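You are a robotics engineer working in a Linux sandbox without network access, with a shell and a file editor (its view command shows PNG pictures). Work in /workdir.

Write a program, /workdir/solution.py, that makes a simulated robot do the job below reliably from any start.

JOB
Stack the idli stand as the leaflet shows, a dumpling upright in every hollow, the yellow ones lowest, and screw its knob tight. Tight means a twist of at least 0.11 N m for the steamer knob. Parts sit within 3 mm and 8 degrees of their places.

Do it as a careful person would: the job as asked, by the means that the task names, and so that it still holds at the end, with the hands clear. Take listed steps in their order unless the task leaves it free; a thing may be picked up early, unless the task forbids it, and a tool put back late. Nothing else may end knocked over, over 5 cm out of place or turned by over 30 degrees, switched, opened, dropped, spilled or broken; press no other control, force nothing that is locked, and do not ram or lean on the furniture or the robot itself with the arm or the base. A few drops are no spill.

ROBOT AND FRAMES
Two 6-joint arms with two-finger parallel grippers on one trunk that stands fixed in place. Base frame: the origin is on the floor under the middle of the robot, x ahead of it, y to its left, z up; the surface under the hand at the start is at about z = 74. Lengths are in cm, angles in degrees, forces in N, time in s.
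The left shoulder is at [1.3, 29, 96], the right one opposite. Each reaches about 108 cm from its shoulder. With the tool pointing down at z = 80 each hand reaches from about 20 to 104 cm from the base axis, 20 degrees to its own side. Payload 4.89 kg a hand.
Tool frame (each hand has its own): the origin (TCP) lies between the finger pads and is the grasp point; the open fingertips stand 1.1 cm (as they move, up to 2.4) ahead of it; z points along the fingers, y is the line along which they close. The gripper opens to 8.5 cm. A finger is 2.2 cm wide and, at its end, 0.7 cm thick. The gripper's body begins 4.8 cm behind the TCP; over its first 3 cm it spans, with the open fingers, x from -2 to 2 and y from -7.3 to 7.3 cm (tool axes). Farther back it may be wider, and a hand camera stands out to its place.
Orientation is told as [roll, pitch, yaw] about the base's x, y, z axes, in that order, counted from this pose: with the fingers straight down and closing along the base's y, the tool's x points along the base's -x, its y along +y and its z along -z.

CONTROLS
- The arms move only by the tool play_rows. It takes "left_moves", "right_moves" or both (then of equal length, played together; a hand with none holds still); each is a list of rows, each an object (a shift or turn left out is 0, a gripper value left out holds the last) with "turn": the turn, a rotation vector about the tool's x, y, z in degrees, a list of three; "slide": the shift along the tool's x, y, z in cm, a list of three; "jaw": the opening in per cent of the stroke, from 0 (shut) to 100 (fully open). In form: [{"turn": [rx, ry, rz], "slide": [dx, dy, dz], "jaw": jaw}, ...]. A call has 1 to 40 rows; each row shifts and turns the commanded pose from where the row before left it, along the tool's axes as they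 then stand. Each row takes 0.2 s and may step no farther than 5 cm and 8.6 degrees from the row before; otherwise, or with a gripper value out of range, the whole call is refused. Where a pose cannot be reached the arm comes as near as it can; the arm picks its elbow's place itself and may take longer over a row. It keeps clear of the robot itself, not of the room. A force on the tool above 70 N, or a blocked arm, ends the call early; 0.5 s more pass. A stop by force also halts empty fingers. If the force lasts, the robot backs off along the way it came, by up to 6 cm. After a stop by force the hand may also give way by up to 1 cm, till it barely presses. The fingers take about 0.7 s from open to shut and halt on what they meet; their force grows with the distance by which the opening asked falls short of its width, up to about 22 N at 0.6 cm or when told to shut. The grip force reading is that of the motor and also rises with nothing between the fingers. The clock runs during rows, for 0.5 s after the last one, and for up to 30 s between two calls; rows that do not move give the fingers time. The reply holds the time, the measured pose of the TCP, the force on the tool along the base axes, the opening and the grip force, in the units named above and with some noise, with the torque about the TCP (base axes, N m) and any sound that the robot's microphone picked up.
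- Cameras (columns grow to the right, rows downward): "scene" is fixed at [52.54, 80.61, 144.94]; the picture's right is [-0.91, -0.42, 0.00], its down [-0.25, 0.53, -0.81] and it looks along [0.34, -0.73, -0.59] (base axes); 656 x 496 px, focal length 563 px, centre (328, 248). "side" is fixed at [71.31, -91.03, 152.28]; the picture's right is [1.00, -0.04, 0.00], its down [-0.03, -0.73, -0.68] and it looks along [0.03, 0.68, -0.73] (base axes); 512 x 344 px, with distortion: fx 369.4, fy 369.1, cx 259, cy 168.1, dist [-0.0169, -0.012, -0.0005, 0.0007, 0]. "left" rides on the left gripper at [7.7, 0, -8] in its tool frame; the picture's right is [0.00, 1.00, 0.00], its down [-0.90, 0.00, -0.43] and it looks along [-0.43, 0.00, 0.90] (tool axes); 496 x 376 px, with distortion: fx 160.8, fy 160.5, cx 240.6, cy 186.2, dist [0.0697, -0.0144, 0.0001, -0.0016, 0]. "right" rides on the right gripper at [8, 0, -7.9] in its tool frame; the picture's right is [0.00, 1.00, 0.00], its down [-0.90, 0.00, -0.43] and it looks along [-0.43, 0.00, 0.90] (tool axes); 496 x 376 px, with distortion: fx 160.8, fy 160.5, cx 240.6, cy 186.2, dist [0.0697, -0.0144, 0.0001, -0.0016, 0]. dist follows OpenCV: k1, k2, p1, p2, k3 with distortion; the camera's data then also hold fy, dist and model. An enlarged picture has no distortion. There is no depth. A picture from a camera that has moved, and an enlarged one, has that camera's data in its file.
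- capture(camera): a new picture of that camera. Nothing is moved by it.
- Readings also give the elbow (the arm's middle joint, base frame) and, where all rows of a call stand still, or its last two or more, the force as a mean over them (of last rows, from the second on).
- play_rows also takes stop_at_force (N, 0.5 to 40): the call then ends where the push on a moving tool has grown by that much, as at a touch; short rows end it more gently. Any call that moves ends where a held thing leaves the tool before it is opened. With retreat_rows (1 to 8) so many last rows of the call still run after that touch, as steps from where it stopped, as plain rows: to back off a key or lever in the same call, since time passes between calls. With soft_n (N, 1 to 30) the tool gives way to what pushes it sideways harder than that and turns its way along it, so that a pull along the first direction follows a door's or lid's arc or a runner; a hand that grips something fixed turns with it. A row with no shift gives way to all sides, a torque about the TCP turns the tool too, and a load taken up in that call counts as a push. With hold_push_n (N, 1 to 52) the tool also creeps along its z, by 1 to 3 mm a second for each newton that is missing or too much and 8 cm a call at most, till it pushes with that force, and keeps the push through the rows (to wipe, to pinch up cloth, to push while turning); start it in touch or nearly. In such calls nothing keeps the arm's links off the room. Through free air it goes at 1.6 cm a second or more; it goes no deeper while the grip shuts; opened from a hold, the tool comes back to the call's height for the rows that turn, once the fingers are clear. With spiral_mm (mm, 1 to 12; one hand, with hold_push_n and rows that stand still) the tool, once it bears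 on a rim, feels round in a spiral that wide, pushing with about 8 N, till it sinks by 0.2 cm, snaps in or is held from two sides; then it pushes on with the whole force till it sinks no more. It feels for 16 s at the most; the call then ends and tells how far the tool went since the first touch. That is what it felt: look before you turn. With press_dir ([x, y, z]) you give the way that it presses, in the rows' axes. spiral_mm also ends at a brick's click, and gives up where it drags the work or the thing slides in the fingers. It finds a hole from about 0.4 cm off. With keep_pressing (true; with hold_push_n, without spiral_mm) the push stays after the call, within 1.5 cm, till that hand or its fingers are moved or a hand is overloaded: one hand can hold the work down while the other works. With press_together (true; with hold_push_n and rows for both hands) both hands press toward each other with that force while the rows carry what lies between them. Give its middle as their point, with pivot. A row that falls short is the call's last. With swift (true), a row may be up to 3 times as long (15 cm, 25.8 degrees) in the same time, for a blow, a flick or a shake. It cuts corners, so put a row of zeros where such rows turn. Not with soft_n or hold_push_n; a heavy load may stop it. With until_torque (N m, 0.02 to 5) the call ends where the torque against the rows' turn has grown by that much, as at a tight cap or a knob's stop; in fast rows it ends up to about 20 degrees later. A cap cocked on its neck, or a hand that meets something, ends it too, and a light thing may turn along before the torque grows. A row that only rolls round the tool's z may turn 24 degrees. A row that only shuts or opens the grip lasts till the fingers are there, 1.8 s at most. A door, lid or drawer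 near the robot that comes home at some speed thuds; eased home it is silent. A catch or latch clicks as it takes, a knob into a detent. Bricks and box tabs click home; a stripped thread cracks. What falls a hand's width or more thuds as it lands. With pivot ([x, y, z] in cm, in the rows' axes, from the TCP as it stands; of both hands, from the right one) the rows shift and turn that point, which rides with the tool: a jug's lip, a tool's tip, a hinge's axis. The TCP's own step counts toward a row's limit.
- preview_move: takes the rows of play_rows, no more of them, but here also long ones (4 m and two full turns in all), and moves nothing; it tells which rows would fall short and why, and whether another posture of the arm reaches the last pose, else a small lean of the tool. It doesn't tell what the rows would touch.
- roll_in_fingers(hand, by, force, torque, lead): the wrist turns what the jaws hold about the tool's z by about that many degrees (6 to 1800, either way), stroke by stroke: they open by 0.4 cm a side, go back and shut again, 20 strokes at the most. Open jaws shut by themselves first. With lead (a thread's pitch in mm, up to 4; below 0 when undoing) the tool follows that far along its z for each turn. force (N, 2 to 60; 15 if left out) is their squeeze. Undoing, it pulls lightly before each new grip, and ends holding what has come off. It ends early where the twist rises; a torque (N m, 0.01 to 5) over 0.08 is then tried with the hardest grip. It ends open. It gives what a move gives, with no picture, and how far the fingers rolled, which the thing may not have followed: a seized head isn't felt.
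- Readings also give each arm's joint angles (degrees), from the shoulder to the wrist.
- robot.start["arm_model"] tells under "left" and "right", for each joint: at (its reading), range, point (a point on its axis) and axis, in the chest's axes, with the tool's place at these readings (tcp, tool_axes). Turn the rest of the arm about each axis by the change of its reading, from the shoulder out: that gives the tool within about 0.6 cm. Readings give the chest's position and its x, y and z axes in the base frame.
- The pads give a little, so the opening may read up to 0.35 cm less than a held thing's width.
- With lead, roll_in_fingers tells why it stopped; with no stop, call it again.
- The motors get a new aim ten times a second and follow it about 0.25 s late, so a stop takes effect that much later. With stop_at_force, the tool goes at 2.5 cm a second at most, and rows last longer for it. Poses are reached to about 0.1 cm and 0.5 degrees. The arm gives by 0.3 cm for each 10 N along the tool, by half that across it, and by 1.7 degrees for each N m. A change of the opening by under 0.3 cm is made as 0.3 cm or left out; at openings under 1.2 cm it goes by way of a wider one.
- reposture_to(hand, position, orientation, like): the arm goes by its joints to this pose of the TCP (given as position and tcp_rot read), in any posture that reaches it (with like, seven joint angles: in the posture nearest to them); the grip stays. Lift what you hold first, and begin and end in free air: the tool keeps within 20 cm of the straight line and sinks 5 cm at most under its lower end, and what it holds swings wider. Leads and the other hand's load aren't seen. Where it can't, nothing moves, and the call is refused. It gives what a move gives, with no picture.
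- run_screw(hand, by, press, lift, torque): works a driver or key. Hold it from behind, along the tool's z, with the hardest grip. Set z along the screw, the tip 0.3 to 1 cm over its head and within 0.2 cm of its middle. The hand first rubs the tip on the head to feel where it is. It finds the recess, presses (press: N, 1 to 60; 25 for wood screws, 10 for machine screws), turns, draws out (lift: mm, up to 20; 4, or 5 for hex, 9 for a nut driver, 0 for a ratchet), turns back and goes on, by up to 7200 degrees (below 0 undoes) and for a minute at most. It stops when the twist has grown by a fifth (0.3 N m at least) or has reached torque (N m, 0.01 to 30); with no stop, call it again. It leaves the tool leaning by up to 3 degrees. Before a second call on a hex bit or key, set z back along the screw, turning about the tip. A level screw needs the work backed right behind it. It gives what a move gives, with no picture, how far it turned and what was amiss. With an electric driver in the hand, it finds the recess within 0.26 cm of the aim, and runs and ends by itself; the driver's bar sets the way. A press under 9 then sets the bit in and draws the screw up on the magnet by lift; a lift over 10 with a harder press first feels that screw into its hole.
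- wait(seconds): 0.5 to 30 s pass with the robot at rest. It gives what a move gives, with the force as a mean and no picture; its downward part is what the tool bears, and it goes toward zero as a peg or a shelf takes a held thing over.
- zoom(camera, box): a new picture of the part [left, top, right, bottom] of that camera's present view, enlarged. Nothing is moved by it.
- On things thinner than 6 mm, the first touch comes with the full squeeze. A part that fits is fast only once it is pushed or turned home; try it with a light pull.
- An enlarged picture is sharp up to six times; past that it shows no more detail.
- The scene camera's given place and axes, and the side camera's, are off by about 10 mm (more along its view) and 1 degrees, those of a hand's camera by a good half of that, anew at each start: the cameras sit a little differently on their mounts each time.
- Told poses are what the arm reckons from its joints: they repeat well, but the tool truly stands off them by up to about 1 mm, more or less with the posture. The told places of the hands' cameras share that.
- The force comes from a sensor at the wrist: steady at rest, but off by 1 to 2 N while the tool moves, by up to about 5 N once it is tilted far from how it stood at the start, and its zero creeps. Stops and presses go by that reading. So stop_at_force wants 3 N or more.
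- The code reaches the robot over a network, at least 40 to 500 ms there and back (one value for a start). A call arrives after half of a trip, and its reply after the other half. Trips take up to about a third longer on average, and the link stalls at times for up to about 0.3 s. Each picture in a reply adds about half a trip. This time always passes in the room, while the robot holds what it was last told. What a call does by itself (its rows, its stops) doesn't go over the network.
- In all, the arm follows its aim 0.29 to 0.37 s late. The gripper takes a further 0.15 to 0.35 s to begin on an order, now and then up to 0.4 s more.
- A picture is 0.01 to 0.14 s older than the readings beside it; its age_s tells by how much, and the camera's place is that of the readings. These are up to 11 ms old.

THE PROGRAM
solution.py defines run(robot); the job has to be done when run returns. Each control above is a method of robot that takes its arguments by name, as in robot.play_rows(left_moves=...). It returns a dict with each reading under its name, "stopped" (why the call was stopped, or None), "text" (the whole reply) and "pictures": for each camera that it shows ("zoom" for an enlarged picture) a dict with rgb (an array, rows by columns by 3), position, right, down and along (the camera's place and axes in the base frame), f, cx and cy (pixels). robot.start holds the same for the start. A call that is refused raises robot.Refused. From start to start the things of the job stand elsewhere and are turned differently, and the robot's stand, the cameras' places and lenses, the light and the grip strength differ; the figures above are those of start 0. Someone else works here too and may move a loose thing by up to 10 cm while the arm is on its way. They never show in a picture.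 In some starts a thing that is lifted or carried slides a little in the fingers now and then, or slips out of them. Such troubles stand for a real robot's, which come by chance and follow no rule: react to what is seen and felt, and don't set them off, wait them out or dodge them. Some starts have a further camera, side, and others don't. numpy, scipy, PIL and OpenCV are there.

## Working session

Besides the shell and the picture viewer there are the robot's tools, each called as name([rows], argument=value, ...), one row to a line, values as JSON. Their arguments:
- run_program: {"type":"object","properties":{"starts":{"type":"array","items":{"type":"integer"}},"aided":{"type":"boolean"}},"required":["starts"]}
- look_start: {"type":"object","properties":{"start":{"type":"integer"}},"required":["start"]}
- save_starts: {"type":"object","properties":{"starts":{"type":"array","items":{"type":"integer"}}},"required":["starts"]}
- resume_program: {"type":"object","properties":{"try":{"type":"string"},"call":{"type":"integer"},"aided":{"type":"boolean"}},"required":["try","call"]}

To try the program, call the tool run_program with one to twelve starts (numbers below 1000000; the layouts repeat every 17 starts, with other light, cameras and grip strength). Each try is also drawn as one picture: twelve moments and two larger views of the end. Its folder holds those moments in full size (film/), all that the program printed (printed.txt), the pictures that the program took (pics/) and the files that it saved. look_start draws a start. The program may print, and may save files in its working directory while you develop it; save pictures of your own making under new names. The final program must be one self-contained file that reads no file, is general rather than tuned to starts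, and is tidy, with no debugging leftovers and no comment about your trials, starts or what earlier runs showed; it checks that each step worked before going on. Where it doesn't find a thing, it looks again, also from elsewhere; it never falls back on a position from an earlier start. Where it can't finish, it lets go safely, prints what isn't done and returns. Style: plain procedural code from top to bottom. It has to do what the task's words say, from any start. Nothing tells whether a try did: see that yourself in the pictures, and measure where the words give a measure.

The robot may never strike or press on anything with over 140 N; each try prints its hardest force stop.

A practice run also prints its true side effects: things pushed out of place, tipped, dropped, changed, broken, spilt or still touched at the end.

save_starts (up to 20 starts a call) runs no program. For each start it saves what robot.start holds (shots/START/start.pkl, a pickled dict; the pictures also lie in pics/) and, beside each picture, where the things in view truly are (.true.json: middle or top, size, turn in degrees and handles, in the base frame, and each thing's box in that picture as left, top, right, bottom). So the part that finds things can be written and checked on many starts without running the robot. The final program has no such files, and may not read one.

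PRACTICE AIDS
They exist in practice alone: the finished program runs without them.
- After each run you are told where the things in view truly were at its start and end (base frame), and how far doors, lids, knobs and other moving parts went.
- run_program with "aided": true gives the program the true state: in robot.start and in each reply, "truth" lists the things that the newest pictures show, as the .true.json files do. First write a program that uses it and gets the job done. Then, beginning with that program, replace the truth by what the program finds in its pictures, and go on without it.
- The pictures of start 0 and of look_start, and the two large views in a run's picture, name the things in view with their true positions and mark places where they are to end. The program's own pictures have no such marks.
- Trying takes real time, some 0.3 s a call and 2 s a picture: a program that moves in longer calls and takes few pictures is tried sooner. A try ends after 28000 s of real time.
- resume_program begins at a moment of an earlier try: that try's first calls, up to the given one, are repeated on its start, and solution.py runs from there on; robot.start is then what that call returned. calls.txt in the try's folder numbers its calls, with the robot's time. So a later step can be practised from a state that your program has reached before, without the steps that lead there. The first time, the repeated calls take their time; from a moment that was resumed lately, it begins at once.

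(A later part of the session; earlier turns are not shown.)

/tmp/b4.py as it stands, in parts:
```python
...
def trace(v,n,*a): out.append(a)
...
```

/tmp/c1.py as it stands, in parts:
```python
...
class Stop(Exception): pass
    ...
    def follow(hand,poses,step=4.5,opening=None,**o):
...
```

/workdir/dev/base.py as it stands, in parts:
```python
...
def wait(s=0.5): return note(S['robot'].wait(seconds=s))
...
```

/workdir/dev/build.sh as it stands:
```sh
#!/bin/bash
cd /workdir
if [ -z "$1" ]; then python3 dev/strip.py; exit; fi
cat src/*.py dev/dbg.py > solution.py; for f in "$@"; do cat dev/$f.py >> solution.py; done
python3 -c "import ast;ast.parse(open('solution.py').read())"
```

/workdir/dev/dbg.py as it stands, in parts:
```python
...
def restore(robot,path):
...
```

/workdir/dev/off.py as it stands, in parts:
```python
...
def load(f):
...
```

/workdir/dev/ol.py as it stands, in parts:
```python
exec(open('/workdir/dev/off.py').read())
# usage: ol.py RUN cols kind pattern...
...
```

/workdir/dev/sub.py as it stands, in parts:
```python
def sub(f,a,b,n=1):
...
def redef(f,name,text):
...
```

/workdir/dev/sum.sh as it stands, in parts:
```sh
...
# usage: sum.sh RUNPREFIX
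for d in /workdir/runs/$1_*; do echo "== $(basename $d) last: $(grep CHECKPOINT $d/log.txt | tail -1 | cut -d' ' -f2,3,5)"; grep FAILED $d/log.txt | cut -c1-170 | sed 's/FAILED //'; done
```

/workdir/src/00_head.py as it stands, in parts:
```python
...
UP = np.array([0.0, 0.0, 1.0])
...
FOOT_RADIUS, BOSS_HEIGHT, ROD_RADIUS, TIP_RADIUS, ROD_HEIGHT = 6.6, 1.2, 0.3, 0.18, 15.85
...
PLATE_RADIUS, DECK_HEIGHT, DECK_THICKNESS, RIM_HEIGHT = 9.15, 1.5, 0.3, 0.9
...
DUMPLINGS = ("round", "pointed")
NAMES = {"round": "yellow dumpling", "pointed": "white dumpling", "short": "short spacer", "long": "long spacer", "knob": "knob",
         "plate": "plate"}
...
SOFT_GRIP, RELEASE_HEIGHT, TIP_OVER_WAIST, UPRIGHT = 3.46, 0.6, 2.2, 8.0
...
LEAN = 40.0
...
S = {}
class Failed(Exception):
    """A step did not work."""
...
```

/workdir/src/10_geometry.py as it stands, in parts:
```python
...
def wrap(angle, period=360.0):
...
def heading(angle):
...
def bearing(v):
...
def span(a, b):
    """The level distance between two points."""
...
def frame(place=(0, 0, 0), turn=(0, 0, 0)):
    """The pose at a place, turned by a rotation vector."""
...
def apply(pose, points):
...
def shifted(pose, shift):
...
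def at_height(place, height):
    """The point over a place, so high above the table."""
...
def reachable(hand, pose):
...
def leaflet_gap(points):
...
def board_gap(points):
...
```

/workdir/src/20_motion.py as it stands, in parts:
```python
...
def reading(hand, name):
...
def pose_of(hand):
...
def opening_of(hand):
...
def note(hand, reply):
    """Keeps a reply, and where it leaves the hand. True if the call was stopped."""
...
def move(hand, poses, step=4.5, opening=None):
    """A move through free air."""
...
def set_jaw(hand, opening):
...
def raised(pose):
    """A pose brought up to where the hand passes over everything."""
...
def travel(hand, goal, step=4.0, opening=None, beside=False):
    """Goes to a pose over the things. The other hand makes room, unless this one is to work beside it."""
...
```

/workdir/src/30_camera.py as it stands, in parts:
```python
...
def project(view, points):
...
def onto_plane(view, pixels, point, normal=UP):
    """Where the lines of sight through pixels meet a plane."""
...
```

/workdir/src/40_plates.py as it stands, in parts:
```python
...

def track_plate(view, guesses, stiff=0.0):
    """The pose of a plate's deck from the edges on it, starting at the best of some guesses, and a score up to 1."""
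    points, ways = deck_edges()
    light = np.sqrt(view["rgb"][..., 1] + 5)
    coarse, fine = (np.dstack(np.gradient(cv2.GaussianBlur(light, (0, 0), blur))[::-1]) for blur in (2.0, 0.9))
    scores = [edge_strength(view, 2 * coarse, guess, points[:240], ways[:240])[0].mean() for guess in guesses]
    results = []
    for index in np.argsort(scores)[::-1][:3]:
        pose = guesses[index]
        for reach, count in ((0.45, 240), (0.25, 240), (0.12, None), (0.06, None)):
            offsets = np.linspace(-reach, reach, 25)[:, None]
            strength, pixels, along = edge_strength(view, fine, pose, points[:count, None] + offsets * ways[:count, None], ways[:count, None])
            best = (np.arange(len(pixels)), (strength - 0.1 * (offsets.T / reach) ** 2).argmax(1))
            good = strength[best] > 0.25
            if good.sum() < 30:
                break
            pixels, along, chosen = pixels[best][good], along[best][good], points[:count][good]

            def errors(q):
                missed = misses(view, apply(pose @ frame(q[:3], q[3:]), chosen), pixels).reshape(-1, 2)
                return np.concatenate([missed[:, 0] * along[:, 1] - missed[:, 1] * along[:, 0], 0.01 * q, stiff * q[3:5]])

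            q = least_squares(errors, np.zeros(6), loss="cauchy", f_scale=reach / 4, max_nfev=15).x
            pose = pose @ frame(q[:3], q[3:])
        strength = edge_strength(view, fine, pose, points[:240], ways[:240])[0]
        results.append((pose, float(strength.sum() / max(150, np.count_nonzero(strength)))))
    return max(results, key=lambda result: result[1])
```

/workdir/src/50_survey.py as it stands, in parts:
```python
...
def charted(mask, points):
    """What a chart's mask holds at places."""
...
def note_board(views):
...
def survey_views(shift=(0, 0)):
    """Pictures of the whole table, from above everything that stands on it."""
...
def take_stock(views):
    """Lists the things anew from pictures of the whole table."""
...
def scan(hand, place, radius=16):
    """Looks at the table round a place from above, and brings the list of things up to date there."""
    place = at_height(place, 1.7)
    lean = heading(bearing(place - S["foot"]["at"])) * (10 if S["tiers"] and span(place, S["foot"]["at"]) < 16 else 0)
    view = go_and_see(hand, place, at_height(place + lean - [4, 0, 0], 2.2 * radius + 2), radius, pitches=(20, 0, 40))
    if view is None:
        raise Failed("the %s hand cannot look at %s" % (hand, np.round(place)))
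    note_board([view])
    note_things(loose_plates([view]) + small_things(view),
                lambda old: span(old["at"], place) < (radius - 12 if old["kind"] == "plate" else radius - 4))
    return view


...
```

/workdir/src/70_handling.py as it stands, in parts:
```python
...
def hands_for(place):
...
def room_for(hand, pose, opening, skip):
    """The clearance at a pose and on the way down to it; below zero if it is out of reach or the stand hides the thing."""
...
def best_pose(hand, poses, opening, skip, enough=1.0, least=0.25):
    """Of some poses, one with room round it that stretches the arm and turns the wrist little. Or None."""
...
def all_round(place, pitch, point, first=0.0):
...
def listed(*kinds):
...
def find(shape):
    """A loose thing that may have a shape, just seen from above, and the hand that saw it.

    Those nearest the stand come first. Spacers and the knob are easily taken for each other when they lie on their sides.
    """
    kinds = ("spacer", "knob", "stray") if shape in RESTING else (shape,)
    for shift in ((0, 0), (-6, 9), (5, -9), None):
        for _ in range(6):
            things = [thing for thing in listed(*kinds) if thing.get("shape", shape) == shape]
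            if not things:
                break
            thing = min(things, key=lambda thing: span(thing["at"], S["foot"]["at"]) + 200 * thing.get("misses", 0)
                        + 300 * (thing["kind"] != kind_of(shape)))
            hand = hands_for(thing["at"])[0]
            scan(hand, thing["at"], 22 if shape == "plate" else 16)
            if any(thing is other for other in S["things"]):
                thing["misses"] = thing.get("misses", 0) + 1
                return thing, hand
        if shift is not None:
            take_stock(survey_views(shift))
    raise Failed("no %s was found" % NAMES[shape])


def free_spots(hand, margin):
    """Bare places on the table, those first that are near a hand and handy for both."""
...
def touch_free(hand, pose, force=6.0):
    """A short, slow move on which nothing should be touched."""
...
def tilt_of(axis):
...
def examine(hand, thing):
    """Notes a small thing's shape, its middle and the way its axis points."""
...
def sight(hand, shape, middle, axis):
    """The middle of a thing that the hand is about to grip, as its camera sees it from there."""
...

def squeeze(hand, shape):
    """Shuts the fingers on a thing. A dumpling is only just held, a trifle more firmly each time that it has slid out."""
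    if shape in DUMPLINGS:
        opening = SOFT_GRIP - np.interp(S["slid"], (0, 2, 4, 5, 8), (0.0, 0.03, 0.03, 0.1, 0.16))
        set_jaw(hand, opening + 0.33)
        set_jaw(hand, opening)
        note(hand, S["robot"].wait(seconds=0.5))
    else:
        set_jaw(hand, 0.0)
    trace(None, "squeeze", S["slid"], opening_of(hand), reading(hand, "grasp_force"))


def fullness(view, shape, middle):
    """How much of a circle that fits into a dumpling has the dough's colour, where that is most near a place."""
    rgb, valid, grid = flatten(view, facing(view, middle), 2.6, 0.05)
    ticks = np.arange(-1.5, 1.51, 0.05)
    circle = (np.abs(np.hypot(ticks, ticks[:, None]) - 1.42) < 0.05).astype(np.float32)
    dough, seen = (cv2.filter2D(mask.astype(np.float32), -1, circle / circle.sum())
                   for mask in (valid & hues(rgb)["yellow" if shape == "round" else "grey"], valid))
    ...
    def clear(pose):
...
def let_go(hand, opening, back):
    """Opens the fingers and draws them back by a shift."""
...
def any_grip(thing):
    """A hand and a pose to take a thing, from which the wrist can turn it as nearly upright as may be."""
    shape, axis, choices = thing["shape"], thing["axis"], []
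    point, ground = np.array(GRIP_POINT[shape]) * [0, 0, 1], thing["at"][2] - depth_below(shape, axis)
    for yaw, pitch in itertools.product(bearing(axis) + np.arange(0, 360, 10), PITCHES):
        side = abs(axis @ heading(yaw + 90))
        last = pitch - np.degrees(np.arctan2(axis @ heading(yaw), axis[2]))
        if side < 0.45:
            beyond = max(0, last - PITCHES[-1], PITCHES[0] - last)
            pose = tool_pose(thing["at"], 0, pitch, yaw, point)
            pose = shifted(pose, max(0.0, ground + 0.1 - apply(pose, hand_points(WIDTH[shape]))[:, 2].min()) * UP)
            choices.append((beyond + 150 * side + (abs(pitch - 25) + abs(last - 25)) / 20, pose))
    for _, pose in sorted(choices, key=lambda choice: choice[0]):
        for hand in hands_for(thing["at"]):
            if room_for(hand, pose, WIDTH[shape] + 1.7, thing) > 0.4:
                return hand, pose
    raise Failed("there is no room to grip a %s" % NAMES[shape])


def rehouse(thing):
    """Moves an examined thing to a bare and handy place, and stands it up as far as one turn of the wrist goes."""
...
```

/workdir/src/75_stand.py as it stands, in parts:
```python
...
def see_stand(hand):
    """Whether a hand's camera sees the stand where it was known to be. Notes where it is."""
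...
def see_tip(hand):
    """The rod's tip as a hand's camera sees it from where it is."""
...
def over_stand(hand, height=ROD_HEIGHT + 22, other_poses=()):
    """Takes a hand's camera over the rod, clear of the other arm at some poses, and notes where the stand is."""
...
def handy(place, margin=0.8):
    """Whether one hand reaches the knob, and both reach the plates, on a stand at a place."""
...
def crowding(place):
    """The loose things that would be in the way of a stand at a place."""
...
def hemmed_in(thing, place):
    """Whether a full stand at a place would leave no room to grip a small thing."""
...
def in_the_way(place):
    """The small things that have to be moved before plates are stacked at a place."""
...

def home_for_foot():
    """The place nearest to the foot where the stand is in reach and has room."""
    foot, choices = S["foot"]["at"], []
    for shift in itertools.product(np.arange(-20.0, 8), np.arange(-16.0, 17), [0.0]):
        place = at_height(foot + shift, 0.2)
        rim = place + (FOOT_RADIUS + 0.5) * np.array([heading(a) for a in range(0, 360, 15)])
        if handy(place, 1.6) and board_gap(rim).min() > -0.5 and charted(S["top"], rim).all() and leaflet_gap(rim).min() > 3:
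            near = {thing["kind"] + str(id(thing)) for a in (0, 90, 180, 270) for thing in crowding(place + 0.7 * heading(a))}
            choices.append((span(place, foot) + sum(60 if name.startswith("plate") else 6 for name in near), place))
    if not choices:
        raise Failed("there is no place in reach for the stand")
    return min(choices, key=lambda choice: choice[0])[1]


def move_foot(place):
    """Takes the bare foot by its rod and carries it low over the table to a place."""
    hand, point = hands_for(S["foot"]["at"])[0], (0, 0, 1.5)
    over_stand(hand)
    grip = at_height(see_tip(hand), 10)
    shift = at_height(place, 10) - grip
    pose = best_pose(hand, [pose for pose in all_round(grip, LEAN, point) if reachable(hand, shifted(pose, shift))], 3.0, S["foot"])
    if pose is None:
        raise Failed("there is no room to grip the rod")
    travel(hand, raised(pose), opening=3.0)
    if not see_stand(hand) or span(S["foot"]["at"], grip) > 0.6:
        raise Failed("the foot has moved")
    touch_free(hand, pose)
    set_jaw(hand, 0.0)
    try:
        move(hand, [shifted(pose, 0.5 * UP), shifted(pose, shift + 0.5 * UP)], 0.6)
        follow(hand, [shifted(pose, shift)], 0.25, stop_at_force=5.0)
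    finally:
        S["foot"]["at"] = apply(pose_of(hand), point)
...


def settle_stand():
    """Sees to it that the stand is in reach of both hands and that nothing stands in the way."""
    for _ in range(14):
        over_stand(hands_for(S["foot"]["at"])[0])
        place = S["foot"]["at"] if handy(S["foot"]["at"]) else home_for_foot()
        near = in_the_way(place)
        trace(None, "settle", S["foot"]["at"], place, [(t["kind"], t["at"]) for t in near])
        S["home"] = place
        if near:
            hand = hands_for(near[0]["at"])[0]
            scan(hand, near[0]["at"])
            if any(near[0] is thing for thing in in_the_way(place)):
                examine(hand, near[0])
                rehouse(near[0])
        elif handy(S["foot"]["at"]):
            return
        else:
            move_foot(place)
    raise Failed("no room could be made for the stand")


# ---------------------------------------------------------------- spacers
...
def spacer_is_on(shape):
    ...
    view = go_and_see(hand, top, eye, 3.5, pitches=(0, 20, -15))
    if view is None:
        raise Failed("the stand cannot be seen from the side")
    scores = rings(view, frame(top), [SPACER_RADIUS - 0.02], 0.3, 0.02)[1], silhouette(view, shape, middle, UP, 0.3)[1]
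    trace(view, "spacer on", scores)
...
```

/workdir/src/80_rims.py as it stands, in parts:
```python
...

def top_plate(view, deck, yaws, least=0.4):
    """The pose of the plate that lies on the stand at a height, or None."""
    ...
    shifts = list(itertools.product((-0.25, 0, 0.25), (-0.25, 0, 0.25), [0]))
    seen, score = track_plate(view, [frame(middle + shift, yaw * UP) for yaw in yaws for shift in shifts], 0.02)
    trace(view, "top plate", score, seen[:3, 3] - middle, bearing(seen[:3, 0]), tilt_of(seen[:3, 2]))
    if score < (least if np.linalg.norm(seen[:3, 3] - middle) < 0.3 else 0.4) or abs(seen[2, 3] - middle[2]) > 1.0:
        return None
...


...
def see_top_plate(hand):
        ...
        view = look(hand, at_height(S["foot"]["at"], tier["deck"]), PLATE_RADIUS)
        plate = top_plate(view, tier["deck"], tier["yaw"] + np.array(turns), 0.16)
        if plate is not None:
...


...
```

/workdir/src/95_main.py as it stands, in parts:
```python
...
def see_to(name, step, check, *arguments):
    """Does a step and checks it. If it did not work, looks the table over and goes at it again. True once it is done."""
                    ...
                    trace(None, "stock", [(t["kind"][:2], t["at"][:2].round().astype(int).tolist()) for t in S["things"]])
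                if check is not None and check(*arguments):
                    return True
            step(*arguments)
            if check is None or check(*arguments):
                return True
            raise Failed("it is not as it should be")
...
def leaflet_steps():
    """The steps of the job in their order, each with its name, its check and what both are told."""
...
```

View /tmp/v0.png

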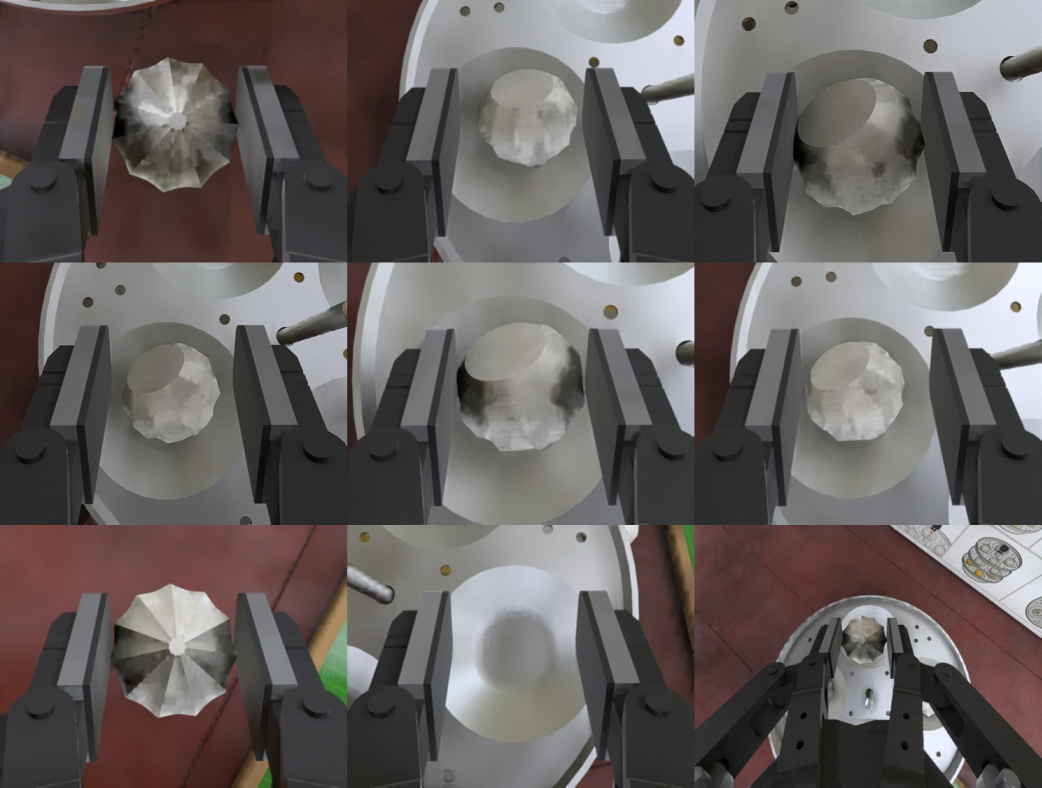

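```bash
cd /workdir; cat > /tmp/a6.py <<'E'
import glob,re,collections
rows=[]
for d in sorted(glob.glob('/workdir/runs/04[456]_*')):
    L=open(d+'/log.txt').read().replace('\n ',' ').split('\n'); cur=None; per=[]
    for l in L:
        p=l.split()
        if len(p)<5: continue
        if p[3]=='sight': kind=p[4]
        if p[3]=='squeeze':
            cur=dict(run=d[-3:],kind=kind,slid=int(p[4]),op=float(p[5]),f=float(p[6]),t0=int(p[2][1:]),n=0,lost=False,len=0) if kind in('round','pointed') else None
            if cur: rows.append(cur); per.append(cur)
        if cur and p[3]=='carry': cur['len']+=len(re.findall(r'\d+',l.split('carry')[1]))
        if cur and p[3:5]==['held','dumpling']:
            cur['n']+=1; cur['t']=int(p[2][1:])-cur['t0']; cur['op2']=float(p[-1])
            if p[-2]=='False': cur['lost']=True
    print(d[-3:],' '.join('%s%d/%d%s'%(r['kind'][0],round(r['op']*100)-300,r['f']*10,'X(%d,%d)'%(r['n'],r['len']) if r['lost'] else '') for r in per))
for kind in('round','pointed'):
    R=[r for r in rows if r['kind']==kind and r['len']>0]
    print(kind,len(R),sum(r['lost'] for r in R))
    for lo,hi in((0,18),(18,30),(30,45),(45,200)):
        s=[r for r in R if lo<=r['len']<hi]; print('  len',lo,hi,len(s),sum(r['lost'] for r in s))
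E
python3 /tmp/a6.py
```

```text
104 r48/6 r51/4 r51/6 r51/3 r44/9 r44/1X(2,14) r48/3X(2,14) r48/5 r44/4 r44/5 r48/3 r48/2 p44/5 p44/2 p48/1 p51/0 p48/7 p44/4 p51/4 p51/5 p48/5
107 r52/5 r47/6 r47/6 r47/8 p52/2 p44/4 p52/3 p47/3 p44/0 p52/6X(2,77) p52/3 p44/1 p47/7 p44/3 p52/4
109 r46/2 r53/9X(1,29) r53/3 r31/11 r53/5 r46/4 p46/2 p46/4 p46/7 p46/5 p46/9 p53/10 p53/5 p46/5 p46/3
110 r52/2 r52/5 r43/8 r52/6 p49/5 p49/4 p52/2 p43/8 p52/3 p52/3 p52/3 p49/7 p52/5
111 r48/1 r51/3 r45/4 r45/3 r48/2 p45/0 p45/8 p48/0 p51/4 p45/1 p48/4 p45/4 p45/11
113 p44/2 r44/7 r51/2 r44/2 r51/1 p51/4 p44/0 p48/1 p48/9 p44/9 p44/9 p48/8 p44/8
114 r51/4 r44/9 r48/3 r51/1 p48/8 p44/9 p44/4 p44/0 p44/2 p44/4 p65/1X(2,15) p44/6 p51/1 p44/5
115 r45/1 r48/3 r45/11 r45/8 r45/6
116 r44/3 r53/2 r53/0 r53/2 p44/4 p53/3 p44/7 p53/4 p44/2 p53/1 p44/7
117 r44/4 r44/8
118 r45/8 r45/2 r45/2 r52/3 r45/6 p52/0 p52/7 p48/3X(2,15) p45/0 p52/1 p52/2 p56/5 p45/5 p48/6 p45/11 p52/1 p52/2 p52/4
121 r53/5 r53/2X(2,74) r46/2 r50/10 r50/6 r57/5 r53/2 r50/5 r50/13 p53/1 p46/2 p53/2 p53/2 p50/7X(2,13) p46/3 p50/10 p50/6 p50/7 p53/5
126 r52/1 r52/3X(1,29) r44/1 r52/3X(1,19) r44/6 r44/5 r48/9 r52/1 p56/8X(2,69) p48/12 p44/4 p48/6 p44/5 p48/7 p48/4 p44/6 p44/6 p48/0X(2,38) p48/6 p52/3
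119 r43/14 r53/6 r53/9X(2,30) r46/1 r43/7 r53/10 p53/0 p43/7 p43/10 p43/12 p46/1 p53/1 p53/4 p43/0 p43/9 p53/6 p53/2
120 r43/7 r43/5 r52/7 r52/7 r43/4 r43/1 p52/1 p43/2 p52/1 p43/7 p43/8 p43/1 p43/4 p48/3
122 r43/4 r43/0 r52/2 r43/9 r49/0 p49/2 p52/9 p43/1 p49/3 p52/8 p52/7 p49/7 p52/6
125 r53/6 r53/6 r53/4 r43/9 r48/0 r43/4 r53/7 p53/3 p43/8 p53/2 p43/2 p43/1 p53/2 p43/3 p43/7 p53/6 p43/9
129 r47/4 r54/7 r47/3 r43/6 p54/3 p54/2 p54/8 p54/2 p43/4 p43/5 p43/15 p54/2 p40/5 p47/5 p47/11 p47/6 p47/1
132 r43/0 r52/6 r43/4 r43/5 r52/5 r43/9 p52/2 p43/8 p43/6 p52/4 p43/3 p43/8 p52/4X(1,16) p43/2 p52/5 p43/6
133 p44/5 r51/1X(2,82) r44/14 r44/5 r44/5 r51/0 r44/6 r44/2 r44/3 p51/4X(2,67) p40/0X(2,12) p49/5X(2,13) p44/4 p44/3 p44/2 p44/7 p44/3 p44/6 p51/2X(2,28) p51/1 p49/5 p51/4 p44/8 p44/4 p44/5
134 r45/7 r45/0 r45/0 r45/6 r45/6 r45/5 p45/4 p52/5 p45/8 p52/6 p45/6 p52/0 p45/4 p45/5
round 115 8
  len 0 18 35 2
  len 18 30 37 3
  len 30 45 14 1
  len 45 200 29 2
pointed 184 11
  len 0 18 48 6
  len 18 30 70 1
  len 30 45 20 1
  len 45 200 46 3
```

```bash
cd /workdir; cat > /tmp/a4.py <<'E'
exec(open('/workdir/dev/off.py').read())
import random; random.seed(1)
rows=[]
for f in sorted(glob.glob('/workdir/runs/04[456]_*/v*_top_plate.pkl')):
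    v=pickle.load(open(f,'rb'))
    if v['args'][0]>0.45 and random.random()>0.04: continue
    v=load(f); d=os.path.dirname(f); n=int(os.path.basename(f)[1:4])
    cks=[l.split() for l in open(d+'/log.txt') if 'CHECKPOINT' in l and int(l.split()[0])<n]
    st,_=pickle.load(open(d+'/state_%s.pkl'%cks[-1][4],'rb')); S.update(st)
    if not S['tiers'] or cks[-1][4].startswith('spacer'): continue
    t=S['tiers'][-1]
    mid=at_height(S['foot']['at'],t['deck'])
    shifts = list(itertools.product((-0.25, 0, 0.25), (-0.25, 0, 0.25), [0]))
    out=[]
    for stiff in (0.02,0.1,0.5):
        seen,score=track_plate(v,[frame(mid+s,(t['yaw']+y)*UP) for y in range(-6,7,2) for s in shifts],stiff)
        p=onto_plane(v,project(v,seen[:3,3]),mid)
        out.append((score,span(p,mid),seen[2,3]-mid[2],tilt_of(seen[:3,2]),wrap(bearing(seen[:3,0])-t['yaw'])))
    if v['args'][0]<=0.45: print(d[-3:],n,' | '.join('%.2f d%.2f z%.2f t%.1f y%.1f'%o for o in out))
    else: rows.append(out)
rows=np.array(rows); print(len(rows)); print(np.abs(rows).mean(0)); print(rows[...,0].min(0))
E
python3 /tmp/a4.py
```

```text
104 410 0.37 d0.06 z-0.00 t2.3 y0.3 | 0.36 d0.06 z-0.03 t0.6 y0.2 | 0.36 d0.05 z-0.04 t0.1 y0.1
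104 515 0.18 d0.34 z-0.26 t0.9 y7.2 | 0.19 d0.35 z-0.22 t0.9 y7.1 | 0.17 d0.35 z-0.23 t0.1 y8.0
110 323 0.29 d0.03 z0.16 t1.7 y0.1 | 0.29 d0.05 z0.04 t0.3 y0.0 | 0.29 d0.05 z0.02 t0.0 y0.0
114 272 0.33 d0.07 z0.03 t0.5 y-0.2 | 0.33 d0.07 z0.01 t0.2 y-0.2 | 0.33 d0.07 z0.01 t0.0 y-0.2
118 284 0.23 d0.02 z0.10 t1.5 y0.3 | 0.23 d0.03 z0.00 t0.2 y0.3 | 0.23 d0.03 z-0.00 t0.0 y0.3
118 287 0.23 d0.02 z0.10 t2.0 y0.4 | 0.23 d0.03 z0.01 t0.2 y0.3 | 0.22 d0.04 z-0.00 t0.0 y0.2
118 314 0.22 d0.05 z-0.01 t0.5 y0.0 | 0.22 d0.06 z-0.03 t0.0 y0.2 | 0.22 d0.06 z-0.04 t0.0 y0.3
118 317 0.22 d0.03 z0.15 t2.2 y0.0 | 0.22 d0.05 z-0.04 t0.2 y0.2 | 0.22 d0.05 z-0.03 t0.0 y0.3
118 344 0.23 d0.10 z-0.29 t5.3 y0.6 | 0.22 d0.04 z-0.01 t0.1 y0.3 | 0.23 d0.04 z0.00 t0.0 y0.4
118 347 0.22 d0.03 z0.17 t3.4 y0.5 | 0.22 d0.05 z-0.05 t0.2 y0.3 | 0.22 d0.05 z-0.05 t0.0 y0.3
118 374 0.22 d0.03 z0.07 t1.6 y0.3 | 0.22 d0.04 z-0.02 t0.1 y0.2 | 0.22 d0.04 z-0.01 t0.0 y0.2
118 377 0.22 d0.18 z-0.52 t10.9 y0.8 | 0.21 d0.05 z-0.05 t0.3 y0.2 | 0.21 d0.04 z-0.02 t0.0 y0.2
118 404 0.26 d0.08 z-0.08 t3.5 y0.8 | 0.26 d0.07 z-0.02 t0.1 y0.4 | 0.26 d0.07 z-0.01 t0.0 y0.3
121 371 0.27 d0.03 z-0.08 t0.6 y-0.2 | 0.27 d0.03 z-0.11 t0.2 y-0.2 | 0.27 d0.03 z-0.12 t0.0 y-0.2
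119 333 0.23 d0.28 z2.08 t21.9 y-1.6 | 0.24 d0.07 z0.02 t0.3 y-0.3 | 0.24 d0.08 z-0.02 t0.0 y-0.3
119 336 0.24 d0.28 z2.11 t22.1 y-1.7 | 0.24 d0.06 z0.06 t0.3 y-0.3 | 0.24 d0.07 z0.04 t0.0 y-0.3
132 314 0.22 d0.22 z-0.03 t1.1 y0.3 | 0.21 d0.22 z0.00 t0.1 y0.3 | 0.22 d0.22 z0.00 t0.0 y0.2
132 342 0.25 d0.07 z0.11 t2.5 y0.6 | 0.25 d0.06 z0.09 t0.1 y0.4 | 0.25 d0.06 z0.09 t0.0 y0.3
134 281 0.28 d0.04 z0.04 t1.2 y0.0 | 0.28 d0.04 z0.03 t0.1 y0.0 | 0.28 d0.04 z0.04 t0.0 y0.1
134 309 0.23 d0.08 z-0.03 t0.2 y0.2 | 0.23 d0.07 z-0.02 t0.0 y0.1 | 0.23 d0.07 z-0.02 t0.0 y0.1
44
[[0.78 0.08 0.05 0.3  0.29]
 [0.78 0.08 0.05 0.29 0.29]
 [0.78 0.08 0.05 0.12 0.29]]
[0.65 0.65 0.65]
```

```bash
cd /workdir; cat > /tmp/p1.py <<'E'
exec(open('/workdir/dev/sub.py').read())
sub('40','def track_plate(view, guesses, stiff=0.0):\n    """The pose of a plate\'s deck from the edges on it, starting at the best of some guesses, and a score up to 1."""',
 'def track_plate(view, guesses, stiff=0.0, fewest=150):\n    """The pose of a plate\'s deck from the edges on it, starting at the best of some guesses, and a score up to 1.\n\n    Stiff keeps the guess\'s tilt. The score is lower if fewer points of the edges than the fewest are in sight.\n    """')
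sub('40','max(150, np.count_nonzero(strength))','max(fewest, np.count_nonzero(strength))')
sub('80','def top_plate(view, deck, yaws, least=0.4):','def top_plate(view, deck, yaws):')
sub('80','for yaw in yaws for shift in shifts], 0.02)','for yaw in yaws for shift in shifts], 0.1, 70)')
sub('80','score < (least if np.linalg.norm(seen[:3, 3] - middle) < 0.3 else 0.4)','score < (0.35 if np.linalg.norm(seen[:3, 3] - middle) < 0.3 else 0.5)')
sub('80','tier["yaw"] + np.array(turns), 0.16)','tier["yaw"] + np.array(turns))')
redef('70','squeeze','''
def squeeze(hand, shape):
    """Shuts the fingers on a thing. A dumpling is only just held, a trifle more firmly each time that it has slid out.

    The fingers halt a little short of the opening or beyond it, so they shut anew while they stand too wide.
    """
    if shape not in DUMPLINGS:
        set_jaw(hand, 0.0)
        return
    opening = SOFT_GRIP - np.interp(S["slid"], (0, 2, 4, 5, 8), (0.0, 0.03, 0.03, 0.1, 0.16))
    for ways in [(0.33, 0.0)] + 5 * [(0.7, 0.33, 0.0)]:
        for wider in ways:
            set_jaw(hand, opening + wider)
        note(hand, S["robot"].wait(seconds=0.5))
        trace(None, "squeeze", S["slid"], opening_of(hand), reading(hand, "grasp_force"))
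        if opening_of(hand) < opening + 0.015:
            return
''')
sub('70','''    raise Failed("there is no room to grip a %s" % NAMES[shape])
''','''    thing["stuck"] = True
    raise Failed("there is no room to grip a %s" % NAMES[shape])
''')
redef('75','home_for_foot','''
def stuck_at(place):
    """The things that could not be gripped and lie close to a stand at a place."""
    return [thing for thing in S["things"] if thing.get("stuck") and (
        span(thing["at"], place) < PLATE_RADIUS + 7 or (span(thing["at"], place) < 24 and hemmed_in(thing, place)))]


def home_for_stand():
    """The place nearest to the stand where it is in reach and has room."""
    foot, choices = S["foot"]["at"], []
    for shift in itertools.product(np.arange(-20.0, 8), np.arange(-16.0, 17), [0.0]):
        place = at_height(foot + shift, 0.2)
        rim = place + (FOOT_RADIUS + 0.5) * np.array([heading(a) for a in range(0, 360, 15)])
        if handy(place, 1.6) and board_gap(rim).min() > -0.5 and charted(S["top"], rim).all() and leaflet_gap(rim).min() > 3:
            near = {id(thing): thing["kind"] for a in (0, 90, 180, 270) for thing in crowding(place + 0.7 * heading(a))}
            choices.append((span(place, foot) + sum(60 if kind == "plate" else 6 for kind in near.values()), place))
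    for _, place in sorted(choices, key=lambda choice: choice[0]):
        if not stuck_at(place):
            return place
    raise Failed("there is no place in reach for the stand")
''')
redef('75','move_foot','''
def move_stand(place):
    """Takes the stand by its rod and carries it low over the table to a place."""
    hand, point, height = hands_for(S["foot"]["at"])[0], (0, 0, 1.5), max(10, S["stack"] + 1.7)
    if height > ROD_HEIGHT - 1:
        raise Failed("too little of the rod is left to move the stand by")
    over_stand(hand)
    grip = at_height(see_tip(hand), height)
    shift = at_height(place, height) - grip
    poses = [pose for pose in all_round(grip, LEAN, point) if reachable(hand, shifted(pose, shift))]
    pose = best_pose(hand, poses, 3.0, "rod")
    if pose is None:
        raise Failed("there is no room to grip the rod")
    travel(hand, raised(pose), opening=3.0)
    if not see_stand(hand) or span(S["foot"]["at"], grip) > 0.6:
        raise Failed("the stand has moved")
    touch_free(hand, pose)
    set_jaw(hand, 0.0)
    try:
        move(hand, [shifted(pose, 0.5 * UP), shifted(pose, shift + 0.5 * UP)], 0.6)
        follow(hand, [shifted(pose, shift)], 0.25, stop_at_force=5.0)
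    finally:
        S["foot"]["at"] = apply(pose_of(hand), point)
        let_go(hand, 3.0, 8 * UP)
''')
redef('75','settle_stand','''
def settle_stand():
    """Sees to it that the stand is in reach of both hands and that it and the loose things leave each other room."""
    for _ in range(14):
        over_stand(hands_for(S["foot"]["at"])[0])
        stays = handy(S["foot"]["at"]) and not stuck_at(S["foot"]["at"])
        S["home"] = S["foot"]["at"] if stays else home_for_stand()
        near = in_the_way(S["home"])
        trace(None, "settle", S["foot"]["at"], S["home"], [(t["kind"], t["at"]) for t in near])
        if near:
            hand = hands_for(near[0]["at"])[0]
            scan(hand, near[0]["at"])
            if any(near[0] is thing for thing in in_the_way(S["home"])):
                examine(hand, near[0])
                rehouse(near[0])
        elif stays:
            return
        else:
            move_stand(S["home"])
    raise Failed("no room could be made for the stand")
''')
sub('95','''                if check is not None and check(*arguments):
                    return True
''','''                if check is not None and check(*arguments):
                    return True
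                if "foot" in S and stuck_at(S["foot"]["at"]):
                    settle_stand()
''')
sub('70','''        if shift is not None:
            take_stock(survey_views(shift))
''','''        if shift is not None:
            take_stock(survey_views(shift))
            for way in range(0, 360, 45) if S["tiers"] and shape != "plate" and not listed(*kinds) else ():
                place = S["foot"]["at"] + (PLATE_RADIUS + 2) * heading(way)
                scan(hands_for(place)[0], place, 12)
''')
E
python3 /tmp/p1.py; cat dev/t2.py dev/full.py; grep CHECKPOINT runs/046_start133/log.txt | tail -6; sed -n '/^371 /,/^372 /p' runs/046_start133/log.txt | cut -c1-300
```

```text
def run(robot):
    restore(robot,'/workdir/runs/039_start38/state_tipped.pkl')
    global LAYERS
    LAYERS=('pointed','pointed','round')
    def first(kind):
        if not S['attempt']: raise Failed('test')
        fill_plate(kind)
    print(see_to('dumplings',first,plate_is_full,'pointed'))
    print([(t['name'],t['centre'],t['tilt']) for t in D.get('truth',[]) if 'dumpling' in t['name'] and span(t['centre'],S['foot']['at'])<12])

_see_to=see_to; _set_up=set_up
def see_to(name,*a):
    ok=_see_to(name,*a)
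    if ok: checkpoint(name.replace("dumplings of plate ","full").replace(' ','_'))
    return ok
def set_up(robot): _set_up(Counting(robot))
439 c1024 t2033 CHECKPOINT full2
453 c1053 t2093 CHECKPOINT spacer_3
470 c1085 t2156 CHECKPOINT plate_3
484 c1116 t2216 CHECKPOINT d1p3
498 c1148 t2281 CHECKPOINT d2p3
512 c1178 t2334 CHECKPOINT d3p3
371 c886 t1803 FAILED dumplings of plate 2 there is no room to grip a white dumpling 
372 c910 t1848 stock [('fo', [82, -3]), ('pl', [76, 40]), ('kn', [97, -33]), ('po', [80, -34]), ('po', [60, -27]), ('sp', [66, -13]), ('po', [73, -33]), ('po', [104, -25]), ('po', [69, -41]), ('sp', [87, 8]), ('po', [66, 30]), ('sp', [85, 8]), ('po', [85, -14])]
```

```bash
cd /workdir; cat > /tmp/p1.py <<'E'
exec(open('/workdir/dev/sub.py').read())
sub('50','''    """Looks at the table round a place from above, and brings the list of things up to date there."""''','''    """Looks at the table round a place from above, and brings the list of things up to date there. True if it could."""''')
sub('50','''    if view is None:
        raise Failed("the %s hand cannot look at %s" % (hand, np.round(place)))
    note_board([view])''','''    if view is None:
        return False
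    note_board([view])''')
sub('50','''else radius - 4))
    return view''','''else radius - 4))
    return True''')
sub('75','''        if not stuck_at(place):
            return place''','''        if not stuck_at(place) and all((place - foot)[:2] @ (thing["at"] - foot)[:2] <= 0 for thing in stuck_at(foot)):
            return place''')
E
python3 /tmp/p1.py; grep -n "scan(" src/*.py | cut -c1-140
cat > dev/t5.py <<'E'

def run(robot):
    restore(robot,'/workdir/runs/046_start133/state_d3p3.pkl')
    steps=leaflet_steps()[-4:]
    while steps and see_to(*steps[0]): steps.pop(0)
    print('left',[s[0] for s in steps])
E
dev/build.sh full t5
```

```text
src/50_survey.py:174:def scan(hand, place, radius=16):
src/70_handling.py:68:            scan(hand, thing["at"], 22 if shape == "plate" else 16)
src/70_handling.py:76:                scan(hands_for(place)[0], place, 12)
src/75_stand.py:139:            scan(hand, near[0]["at"])
```

resume_program(try="runs/046_start133", call=1178)

```text
start 133: the program ran to its end; ended at 3028 s after 460 calls; force stops 0; side effects: none; picture: runs/047_start133/film.png
truly, at the start (base frame, cm): steamer foot middle [82.0, -3.0, 81.9], turned -90.0 degrees; short spacer middle [77.0, -13.1, 75.0], turned 34.0 degrees; steamer plate middle [70.5, 15.6, 75.2], turned -81.0 degrees; round dumpling middle [73.7, -51.7, 75.5], turned 129.0 degrees; round dumpling middle [67.6, 0.9, 75.5], turned -121.0 degrees; round dumpling middle [97.1, -12.0, 75.5], turned 84.0 degrees; round dumpling middle [65.2, -18.1, 76.5], turned -35.0 degrees; long spacer middle [70.4, -5.9, 76.2], turned 140.0 degrees; steamer plate middle [76.0, 40.4, 75.2], turned -68.0 degrees; pointed dumpling middle [72.8, -32.9, 76.8],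 turned 5.0 degrees; pointed dumpling middle [96.2, -1.0, 75.8], turned 145.0 degrees; pointed dumpling middle [60.2, -26.9, 75.8], turned 97.0 degrees; pointed dumpling middle [89.7, -26.9, 75.8], turned -47.0 degrees; long spacer middle [84.8, 8.3, 76.2], turned 72.0 degrees; steamer plate middle [92.2, 25.7, 75.2], turned -49.0 degrees; pointed dumpling middle [89.2, -14.0, 75.8], turned 26.0 degrees
truly, at the end (base frame, cm): steamer foot middle [82.0, -3.0, 81.9], turned -90.0 degrees; short spacer middle [82.0, -3.0, 76.2], turned 3.0 degrees; steamer plate middle [82.0, -3.0, 77.2], turned -81.0 degrees; round dumpling middle [86.1, -6.1, 77.8], turned -20.0 degrees; round dumpling middle [79.0, -7.2, 77.8], turned -7.0 degrees; round dumpling middle [85.1, 1.2, 77.8], turned -30.0 degrees; round dumpling middle [77.8, 0.1, 77.8], turned 134.0 degrees; long spacer middle [82.0, -3.1, 79.7], turned 138.0 degrees; steamer plate middle [82.0, -2.9, 86.6], turned -79.0 degrees; pointed dumpling middle [86.3, -5.9, 82.8], turned -46.0 degrees; pointed dumpling middle [79.0, -7.1, 87.5], turned 105.0 degrees; pointed dumpling middle [84.9, 1.5, 87.5], turned -114.0 degrees; pointed dumpling middle [85.3, -13.4, 75.9], turned -35.0 degrees; long spacer middle [82.0, -3.0, 84.4], turned 77.0 degrees; steamer plate middle [82.0, -3.0, 81.9], turned -78.0 degrees; pointed dumpling middle [84.9, 1.3, 82.8], turned 67.0 degrees
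dumplings of plate 3: there is no room to grip a white dumpling
dumplings of plate 3: there is no room to grip the rod
dumplings of plate 3: there is no room to grip the rod
dumplings of plate 3: there is no room to grip the rod
dumplings of plate 3: there is no room to grip the rod
dumplings of plate 3: there is no room to grip the rod
dumplings of plate 3: there is no room to grip the rod
dumplings of plate 3: there is no room to grip the rod
dumplings of plate 3: there is no room to grip the rod
dumplings of plate 3: there is no room to grip the rod
dumplings of plate 3: there is no room to grip the rod
dumplings of plate 3: there is no room to grip the rod
left ['dumplings of plate 3', 'spacer 4', 'knob', 'tightening']
```

```bash
cd /workdir; cat > /tmp/p1.py <<'E'
exec(open('/workdir/dev/sub.py').read())
sub('75','max(10, S["stack"] + 1.7)','max(10, S["stack"] + 2.45)')
sub('75','if height > ROD_HEIGHT - 1:','if height > ROD_HEIGHT:')
sub('75','pose = best_pose(hand, poses, 3.0, "rod")','pose = best_pose(hand, poses, 3.0, "rod", least=0.1)')
E
python3 /tmp/p1.py; grep settle runs/047_start133/log.txt | head -2; cat > /tmp/a7.py <<'E'
exec(open('/workdir/dev/off.py').read())
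for ck in ('d3p3','full2','spacer_3','d2p2','d3p1','spacer_2'):
    st,_=pickle.load(open('/workdir/runs/046_start133/state_%s.pkl'%ck,'rb')); S.clear(); S.update(st)
    h=max(10,S['stack']+2.45); hand=hands_for(S['foot']['at'])[0]
    p=best_pose(hand,all_round(at_height(S['foot']['at'],h),LEAN,(0,0,1.5)),3.0,'rod',least=0.1)
    print(ck,h,None if p is None else room_for(hand,p,3.0,'rod'))
E
python3 /tmp/a7.py; dev/build.sh full t5
```

```text
21 c1225 t2410 settle [81.92 -2.99 87.8 ] [79.92  2.01 74.2 ] []
41 c1266 t2474 settle [81.92 -3.   87.8 ] [79.92  2.   74.2 ] []
d3p3 15.350000000000001 0.1990824673104754
full2 10.650000000000002 0.19908246731048962
spacer_3 15.05 4.065842786141416
d2p2 10.650000000000002 0.19908246731048962
d3p1 10 3.3975027491619265
spacer_2 10.350000000000001 3.7029494159267604
```

resume_program(try="runs/046_start133", call=1178)

```text
start 133: the program ran to its end; ended at 2997 s after 281 calls; force stops 0; side effects: none; picture: runs/048_start133/film.png
truly, at the start (base frame, cm): steamer foot middle [82.0, -3.0, 81.9], turned -90.0 degrees; short spacer middle [77.0, -13.1, 75.0], turned 34.0 degrees; steamer plate middle [70.5, 15.6, 75.2], turned -81.0 degrees; round dumpling middle [73.7, -51.7, 75.5], turned 129.0 degrees; round dumpling middle [67.6, 0.9, 75.5], turned -121.0 degrees; round dumpling middle [97.1, -12.0, 75.5], turned 84.0 degrees; round dumpling middle [65.2, -18.1, 76.5], turned -35.0 degrees; long spacer middle [70.4, -5.9, 76.2], turned 140.0 degrees; steamer plate middle [76.0, 40.4, 75.2], turned -68.0 degrees; pointed dumpling middle [72.8, -32.9, 76.8], turned 5.0 degrees; pointed dumpling middle [96.2, -1.0, 75.8], turned 145.0 degrees; pointed dumpling middle [60.2, -26.9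, 75.8], turned 97.0 degrees; pointed dumpling middle [89.7, -26.9, 75.8], turned -47.0 degrees; long spacer middle [84.8, 8.3, 76.2], turned 72.0 degrees; steamer plate middle [92.2, 25.7, 75.2], turned -49.0 degrees; pointed dumpling middle [89.2, -14.0, 75.8], turned 26.0 degrees
truly, at the end (base frame, cm): steamer foot middle [80.0, 1.9, 81.9], turned -91.0 degrees; steamer plate middle [80.0, 1.9, 77.2], turned -83.0 degrees; round dumpling middle [84.0, -1.3, 77.8], turned -22.0 degrees; round dumpling middle [76.8, -2.1, 77.8], turned -8.0 degrees; round dumpling middle [83.2, 6.0, 77.8], turned -31.0 degrees; round dumpling middle [75.8, 5.1, 77.8], turned 132.0 degrees; long spacer middle [80.0, 1.9, 79.7], turned 136.0 degrees; steamer plate middle [80.0, 2.0, 86.6], turned -81.0 degrees; pointed dumpling middle [84.2, -1.1, 82.8], turned -47.0 degrees; pointed dumpling middle [76.9, -2.1, 87.5], turned 103.0 degrees; pointed dumpling middle [83.1, 6.3, 87.5], turned -115.0 degrees; pointed dumpling middle [84.0, -1.0, 87.5], turned 104.0 degrees; long spacer middle [80.0, 1.9, 84.4], turned 76.0 degrees; steamer plate middle [79.9, 1.9, 81.9], turned -80.0 degrees; pointed dumpling middle [83.0, 6.1, 82.8], turned 65.0 degrees; pointed dumpling middle [75.8, 5.0, 82.8], turned 119.0 degrees
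dumplings of plate 3: there is no room to grip a white dumpling
dumplings of plate 3: the plate on the stand is not seen
left []
```

```bash
cd /workdir; grep -v "star\| set \|twist\|carry" runs/048_start133/log.txt | sed -n '/settle/,$p' | cut -c1-150 | head -50
```

```text
21 c1225 t2409 settle [81.91 -3.   87.8 ] [79.91  2.   74.2 ] []
22 c1225 t2409 over 3
23 c1227 t2411 stand [ 0.01 -0.    0.  ] 0.98
24 c1228 t2411 tip [-0.01 -0.07  0.  ] 0.63
25 c1230 t2415 stand [0.07 0.02 0.  ] 0.52
26 c1237 t2432 over 3
27 c1239 t2433 stand [-0.06 -0.03  0.  ] 0.98
28 c1239 t2433 settle [79.83  1.95 87.8 ] [79.83  1.95 87.8 ] []
32 c1247 t2448 fit pointed 0.023 58.51 [ 84.81 -13.58  75.64] -0.13 [(0.036, 1)]
33 c1249 t2454 sight pointed [0.04 0.07 0.  ] 0.92
34 c1255 t2464 squeeze 0 3.51 0.3
35 c1259 t2471 squeeze 0 3.51 0.1
36 c1263 t2478 squeeze 0 3.44 0.5
37 c1265 t2480 held dumpling [ 84.89 -13.58  80.76] [0.13 0.09 0.1 ] 0.38 0.98 True 3.44
39 c1270 t2492 put down -43.14 8.07 [66. 16. 74.]
43 c1279 t2513 fit pointed 0.026 0.45 [66.72 15.91 75.43] 0.12 [(0.03, 39)]
44 c1281 t2520 sight pointed [ 0.15 -0.06  0.  ] 0.75
45 c1287 t2530 squeeze 0 3.44 1.1
46 c1289 t2532 held dumpling [66.87 15.91 80.35] [ 0.04 -0.2   0.04] 0.51 0.99 True 3.44
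48 c1291 t2540 top plate 0.48 [0.26 0.11 0.12] 10.51 0.22
49 c1292 t2540 stand [0.33 0.09 0.  ] 0.32
50 c1293 t2540 stand [0.36 0.06 0.  ] 0.31
51 c1294 t2540 top plate 0.47 [0.26 0.1  0.17] 10.65 0.36
52 c1295 t2540 stand [0.33 0.09 0.  ] 0.32
53 c1296 t2540 stand [0.35 0.06 0.  ] 0.31
54 c1296 t2540 FAILED dumplings of plate 3 the plate on the stand is not seen 
56 c1303 t2556 put down 40.10 0.00 [66. 10. 74.]
57 c1324 t2592 stock [('fo', [80, 2]), ('kn', [97, -33]), ('sp', [66, -13]), ('po', [66, 10])]
58 c1326 t2597 top plate 0.79 [ 0.01  0.01 -0.04] 10.56 0.45
61 c1329 t2600 top plate 0.82 [-0.04  0.02 -0.06] 10.56 0.45
64 c1332 t2602 top plate 0.85 [ 0.03 -0.05 -0.05] 10.57 0.37
67 c1335 t2604 top plate 0.73 [ 0.01 -0.   -0.03] 10.57 0.42
73 c1345 t2626 fit pointed 0.025 0.59 [65.83  9.79 75.28] -0.03 [(0.03, 135)]
74 c1347 t2633 sight pointed [-0.15  0.02  0.  ] 0.76
75 c1353 t2642 squeeze 0 3.44 0.5
76 c1355 t2644 held dumpling [65.61  9.85 80.19] [ 0.01 -0.03  0.01] 0.50 0.97 True 3.44
78 c1357 t2649 top plate 0.85 [0.03 0.12 0.03] 10.33 0.33
79 c1358 t2649 held dumpling [84.19 -1.   91.53] [-0.01 -0.02 -0.01] 0.32 1.00 True 3.44
80 c1367 t2670 top plate 0.75 [-0.02 -0.11 -0.04] 10.54 0.13
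83 c1368 t2670 CHECKPOINT d4p3
84 c1369 t2670 top plate 0.74 [-0.01  0.01 -0.03] 10.54 0.25
87 c1372 t2673 top plate 0.84 [-0.01 -0.01 -0.05] 10.55 0.34
90 c1375 t2676 top plate 0.84 [ 0.02 -0.02 -0.04] 10.58 0.35
93 c1378 t2678 top plate 0.73 [ 0.02 -0.   -0.03] 10.58 0.36
96 c1379 t2678 CHECKPOINT full3
97 c1385 t2689 rests [ 66.04 -12.45  75.7 ] [(0.92, 'short', 0, 1.4), (0.66, 'short', 90, 1.0), (0.59, 'short', 0, 2.4)]
99 c1387 t2696 sight short [-0.02  0.07  0.  ] 0.97
101 c1394 t2710 stand [-0.01 -0.05  0.  ] 0.65
102 c1395 t2710 tip [-0.08  0.01  0.  ] 0.47
103 c1396 t2710 spacer held [0.51 0.49 0.5  0.49 0.41] [-0.06 -0.19  0.  ]
```

```bash
cd /workdir; cat > /tmp/p1.py <<'E'
exec(open('/workdir/dev/sub.py').read())
sub('80','score < (0.35 if np.linalg.norm(seen[:3, 3] - middle) < 0.3 else 0.5)','score < min(0.33 + 0.25 * np.linalg.norm(seen[:3, 3] - middle), 0.5)')
E
python3 /tmp/p1.py; dev/build.sh; dev/build.sh full; cp -r src /tmp/src_bak_049
```

```text
unused top: []
unused in take_stock ['old']
2135 lines; long: [656, 1031, 1157, 1211, 1327, 1375, 1428, 1464, 1708, 1886, 1998, 2118]
```

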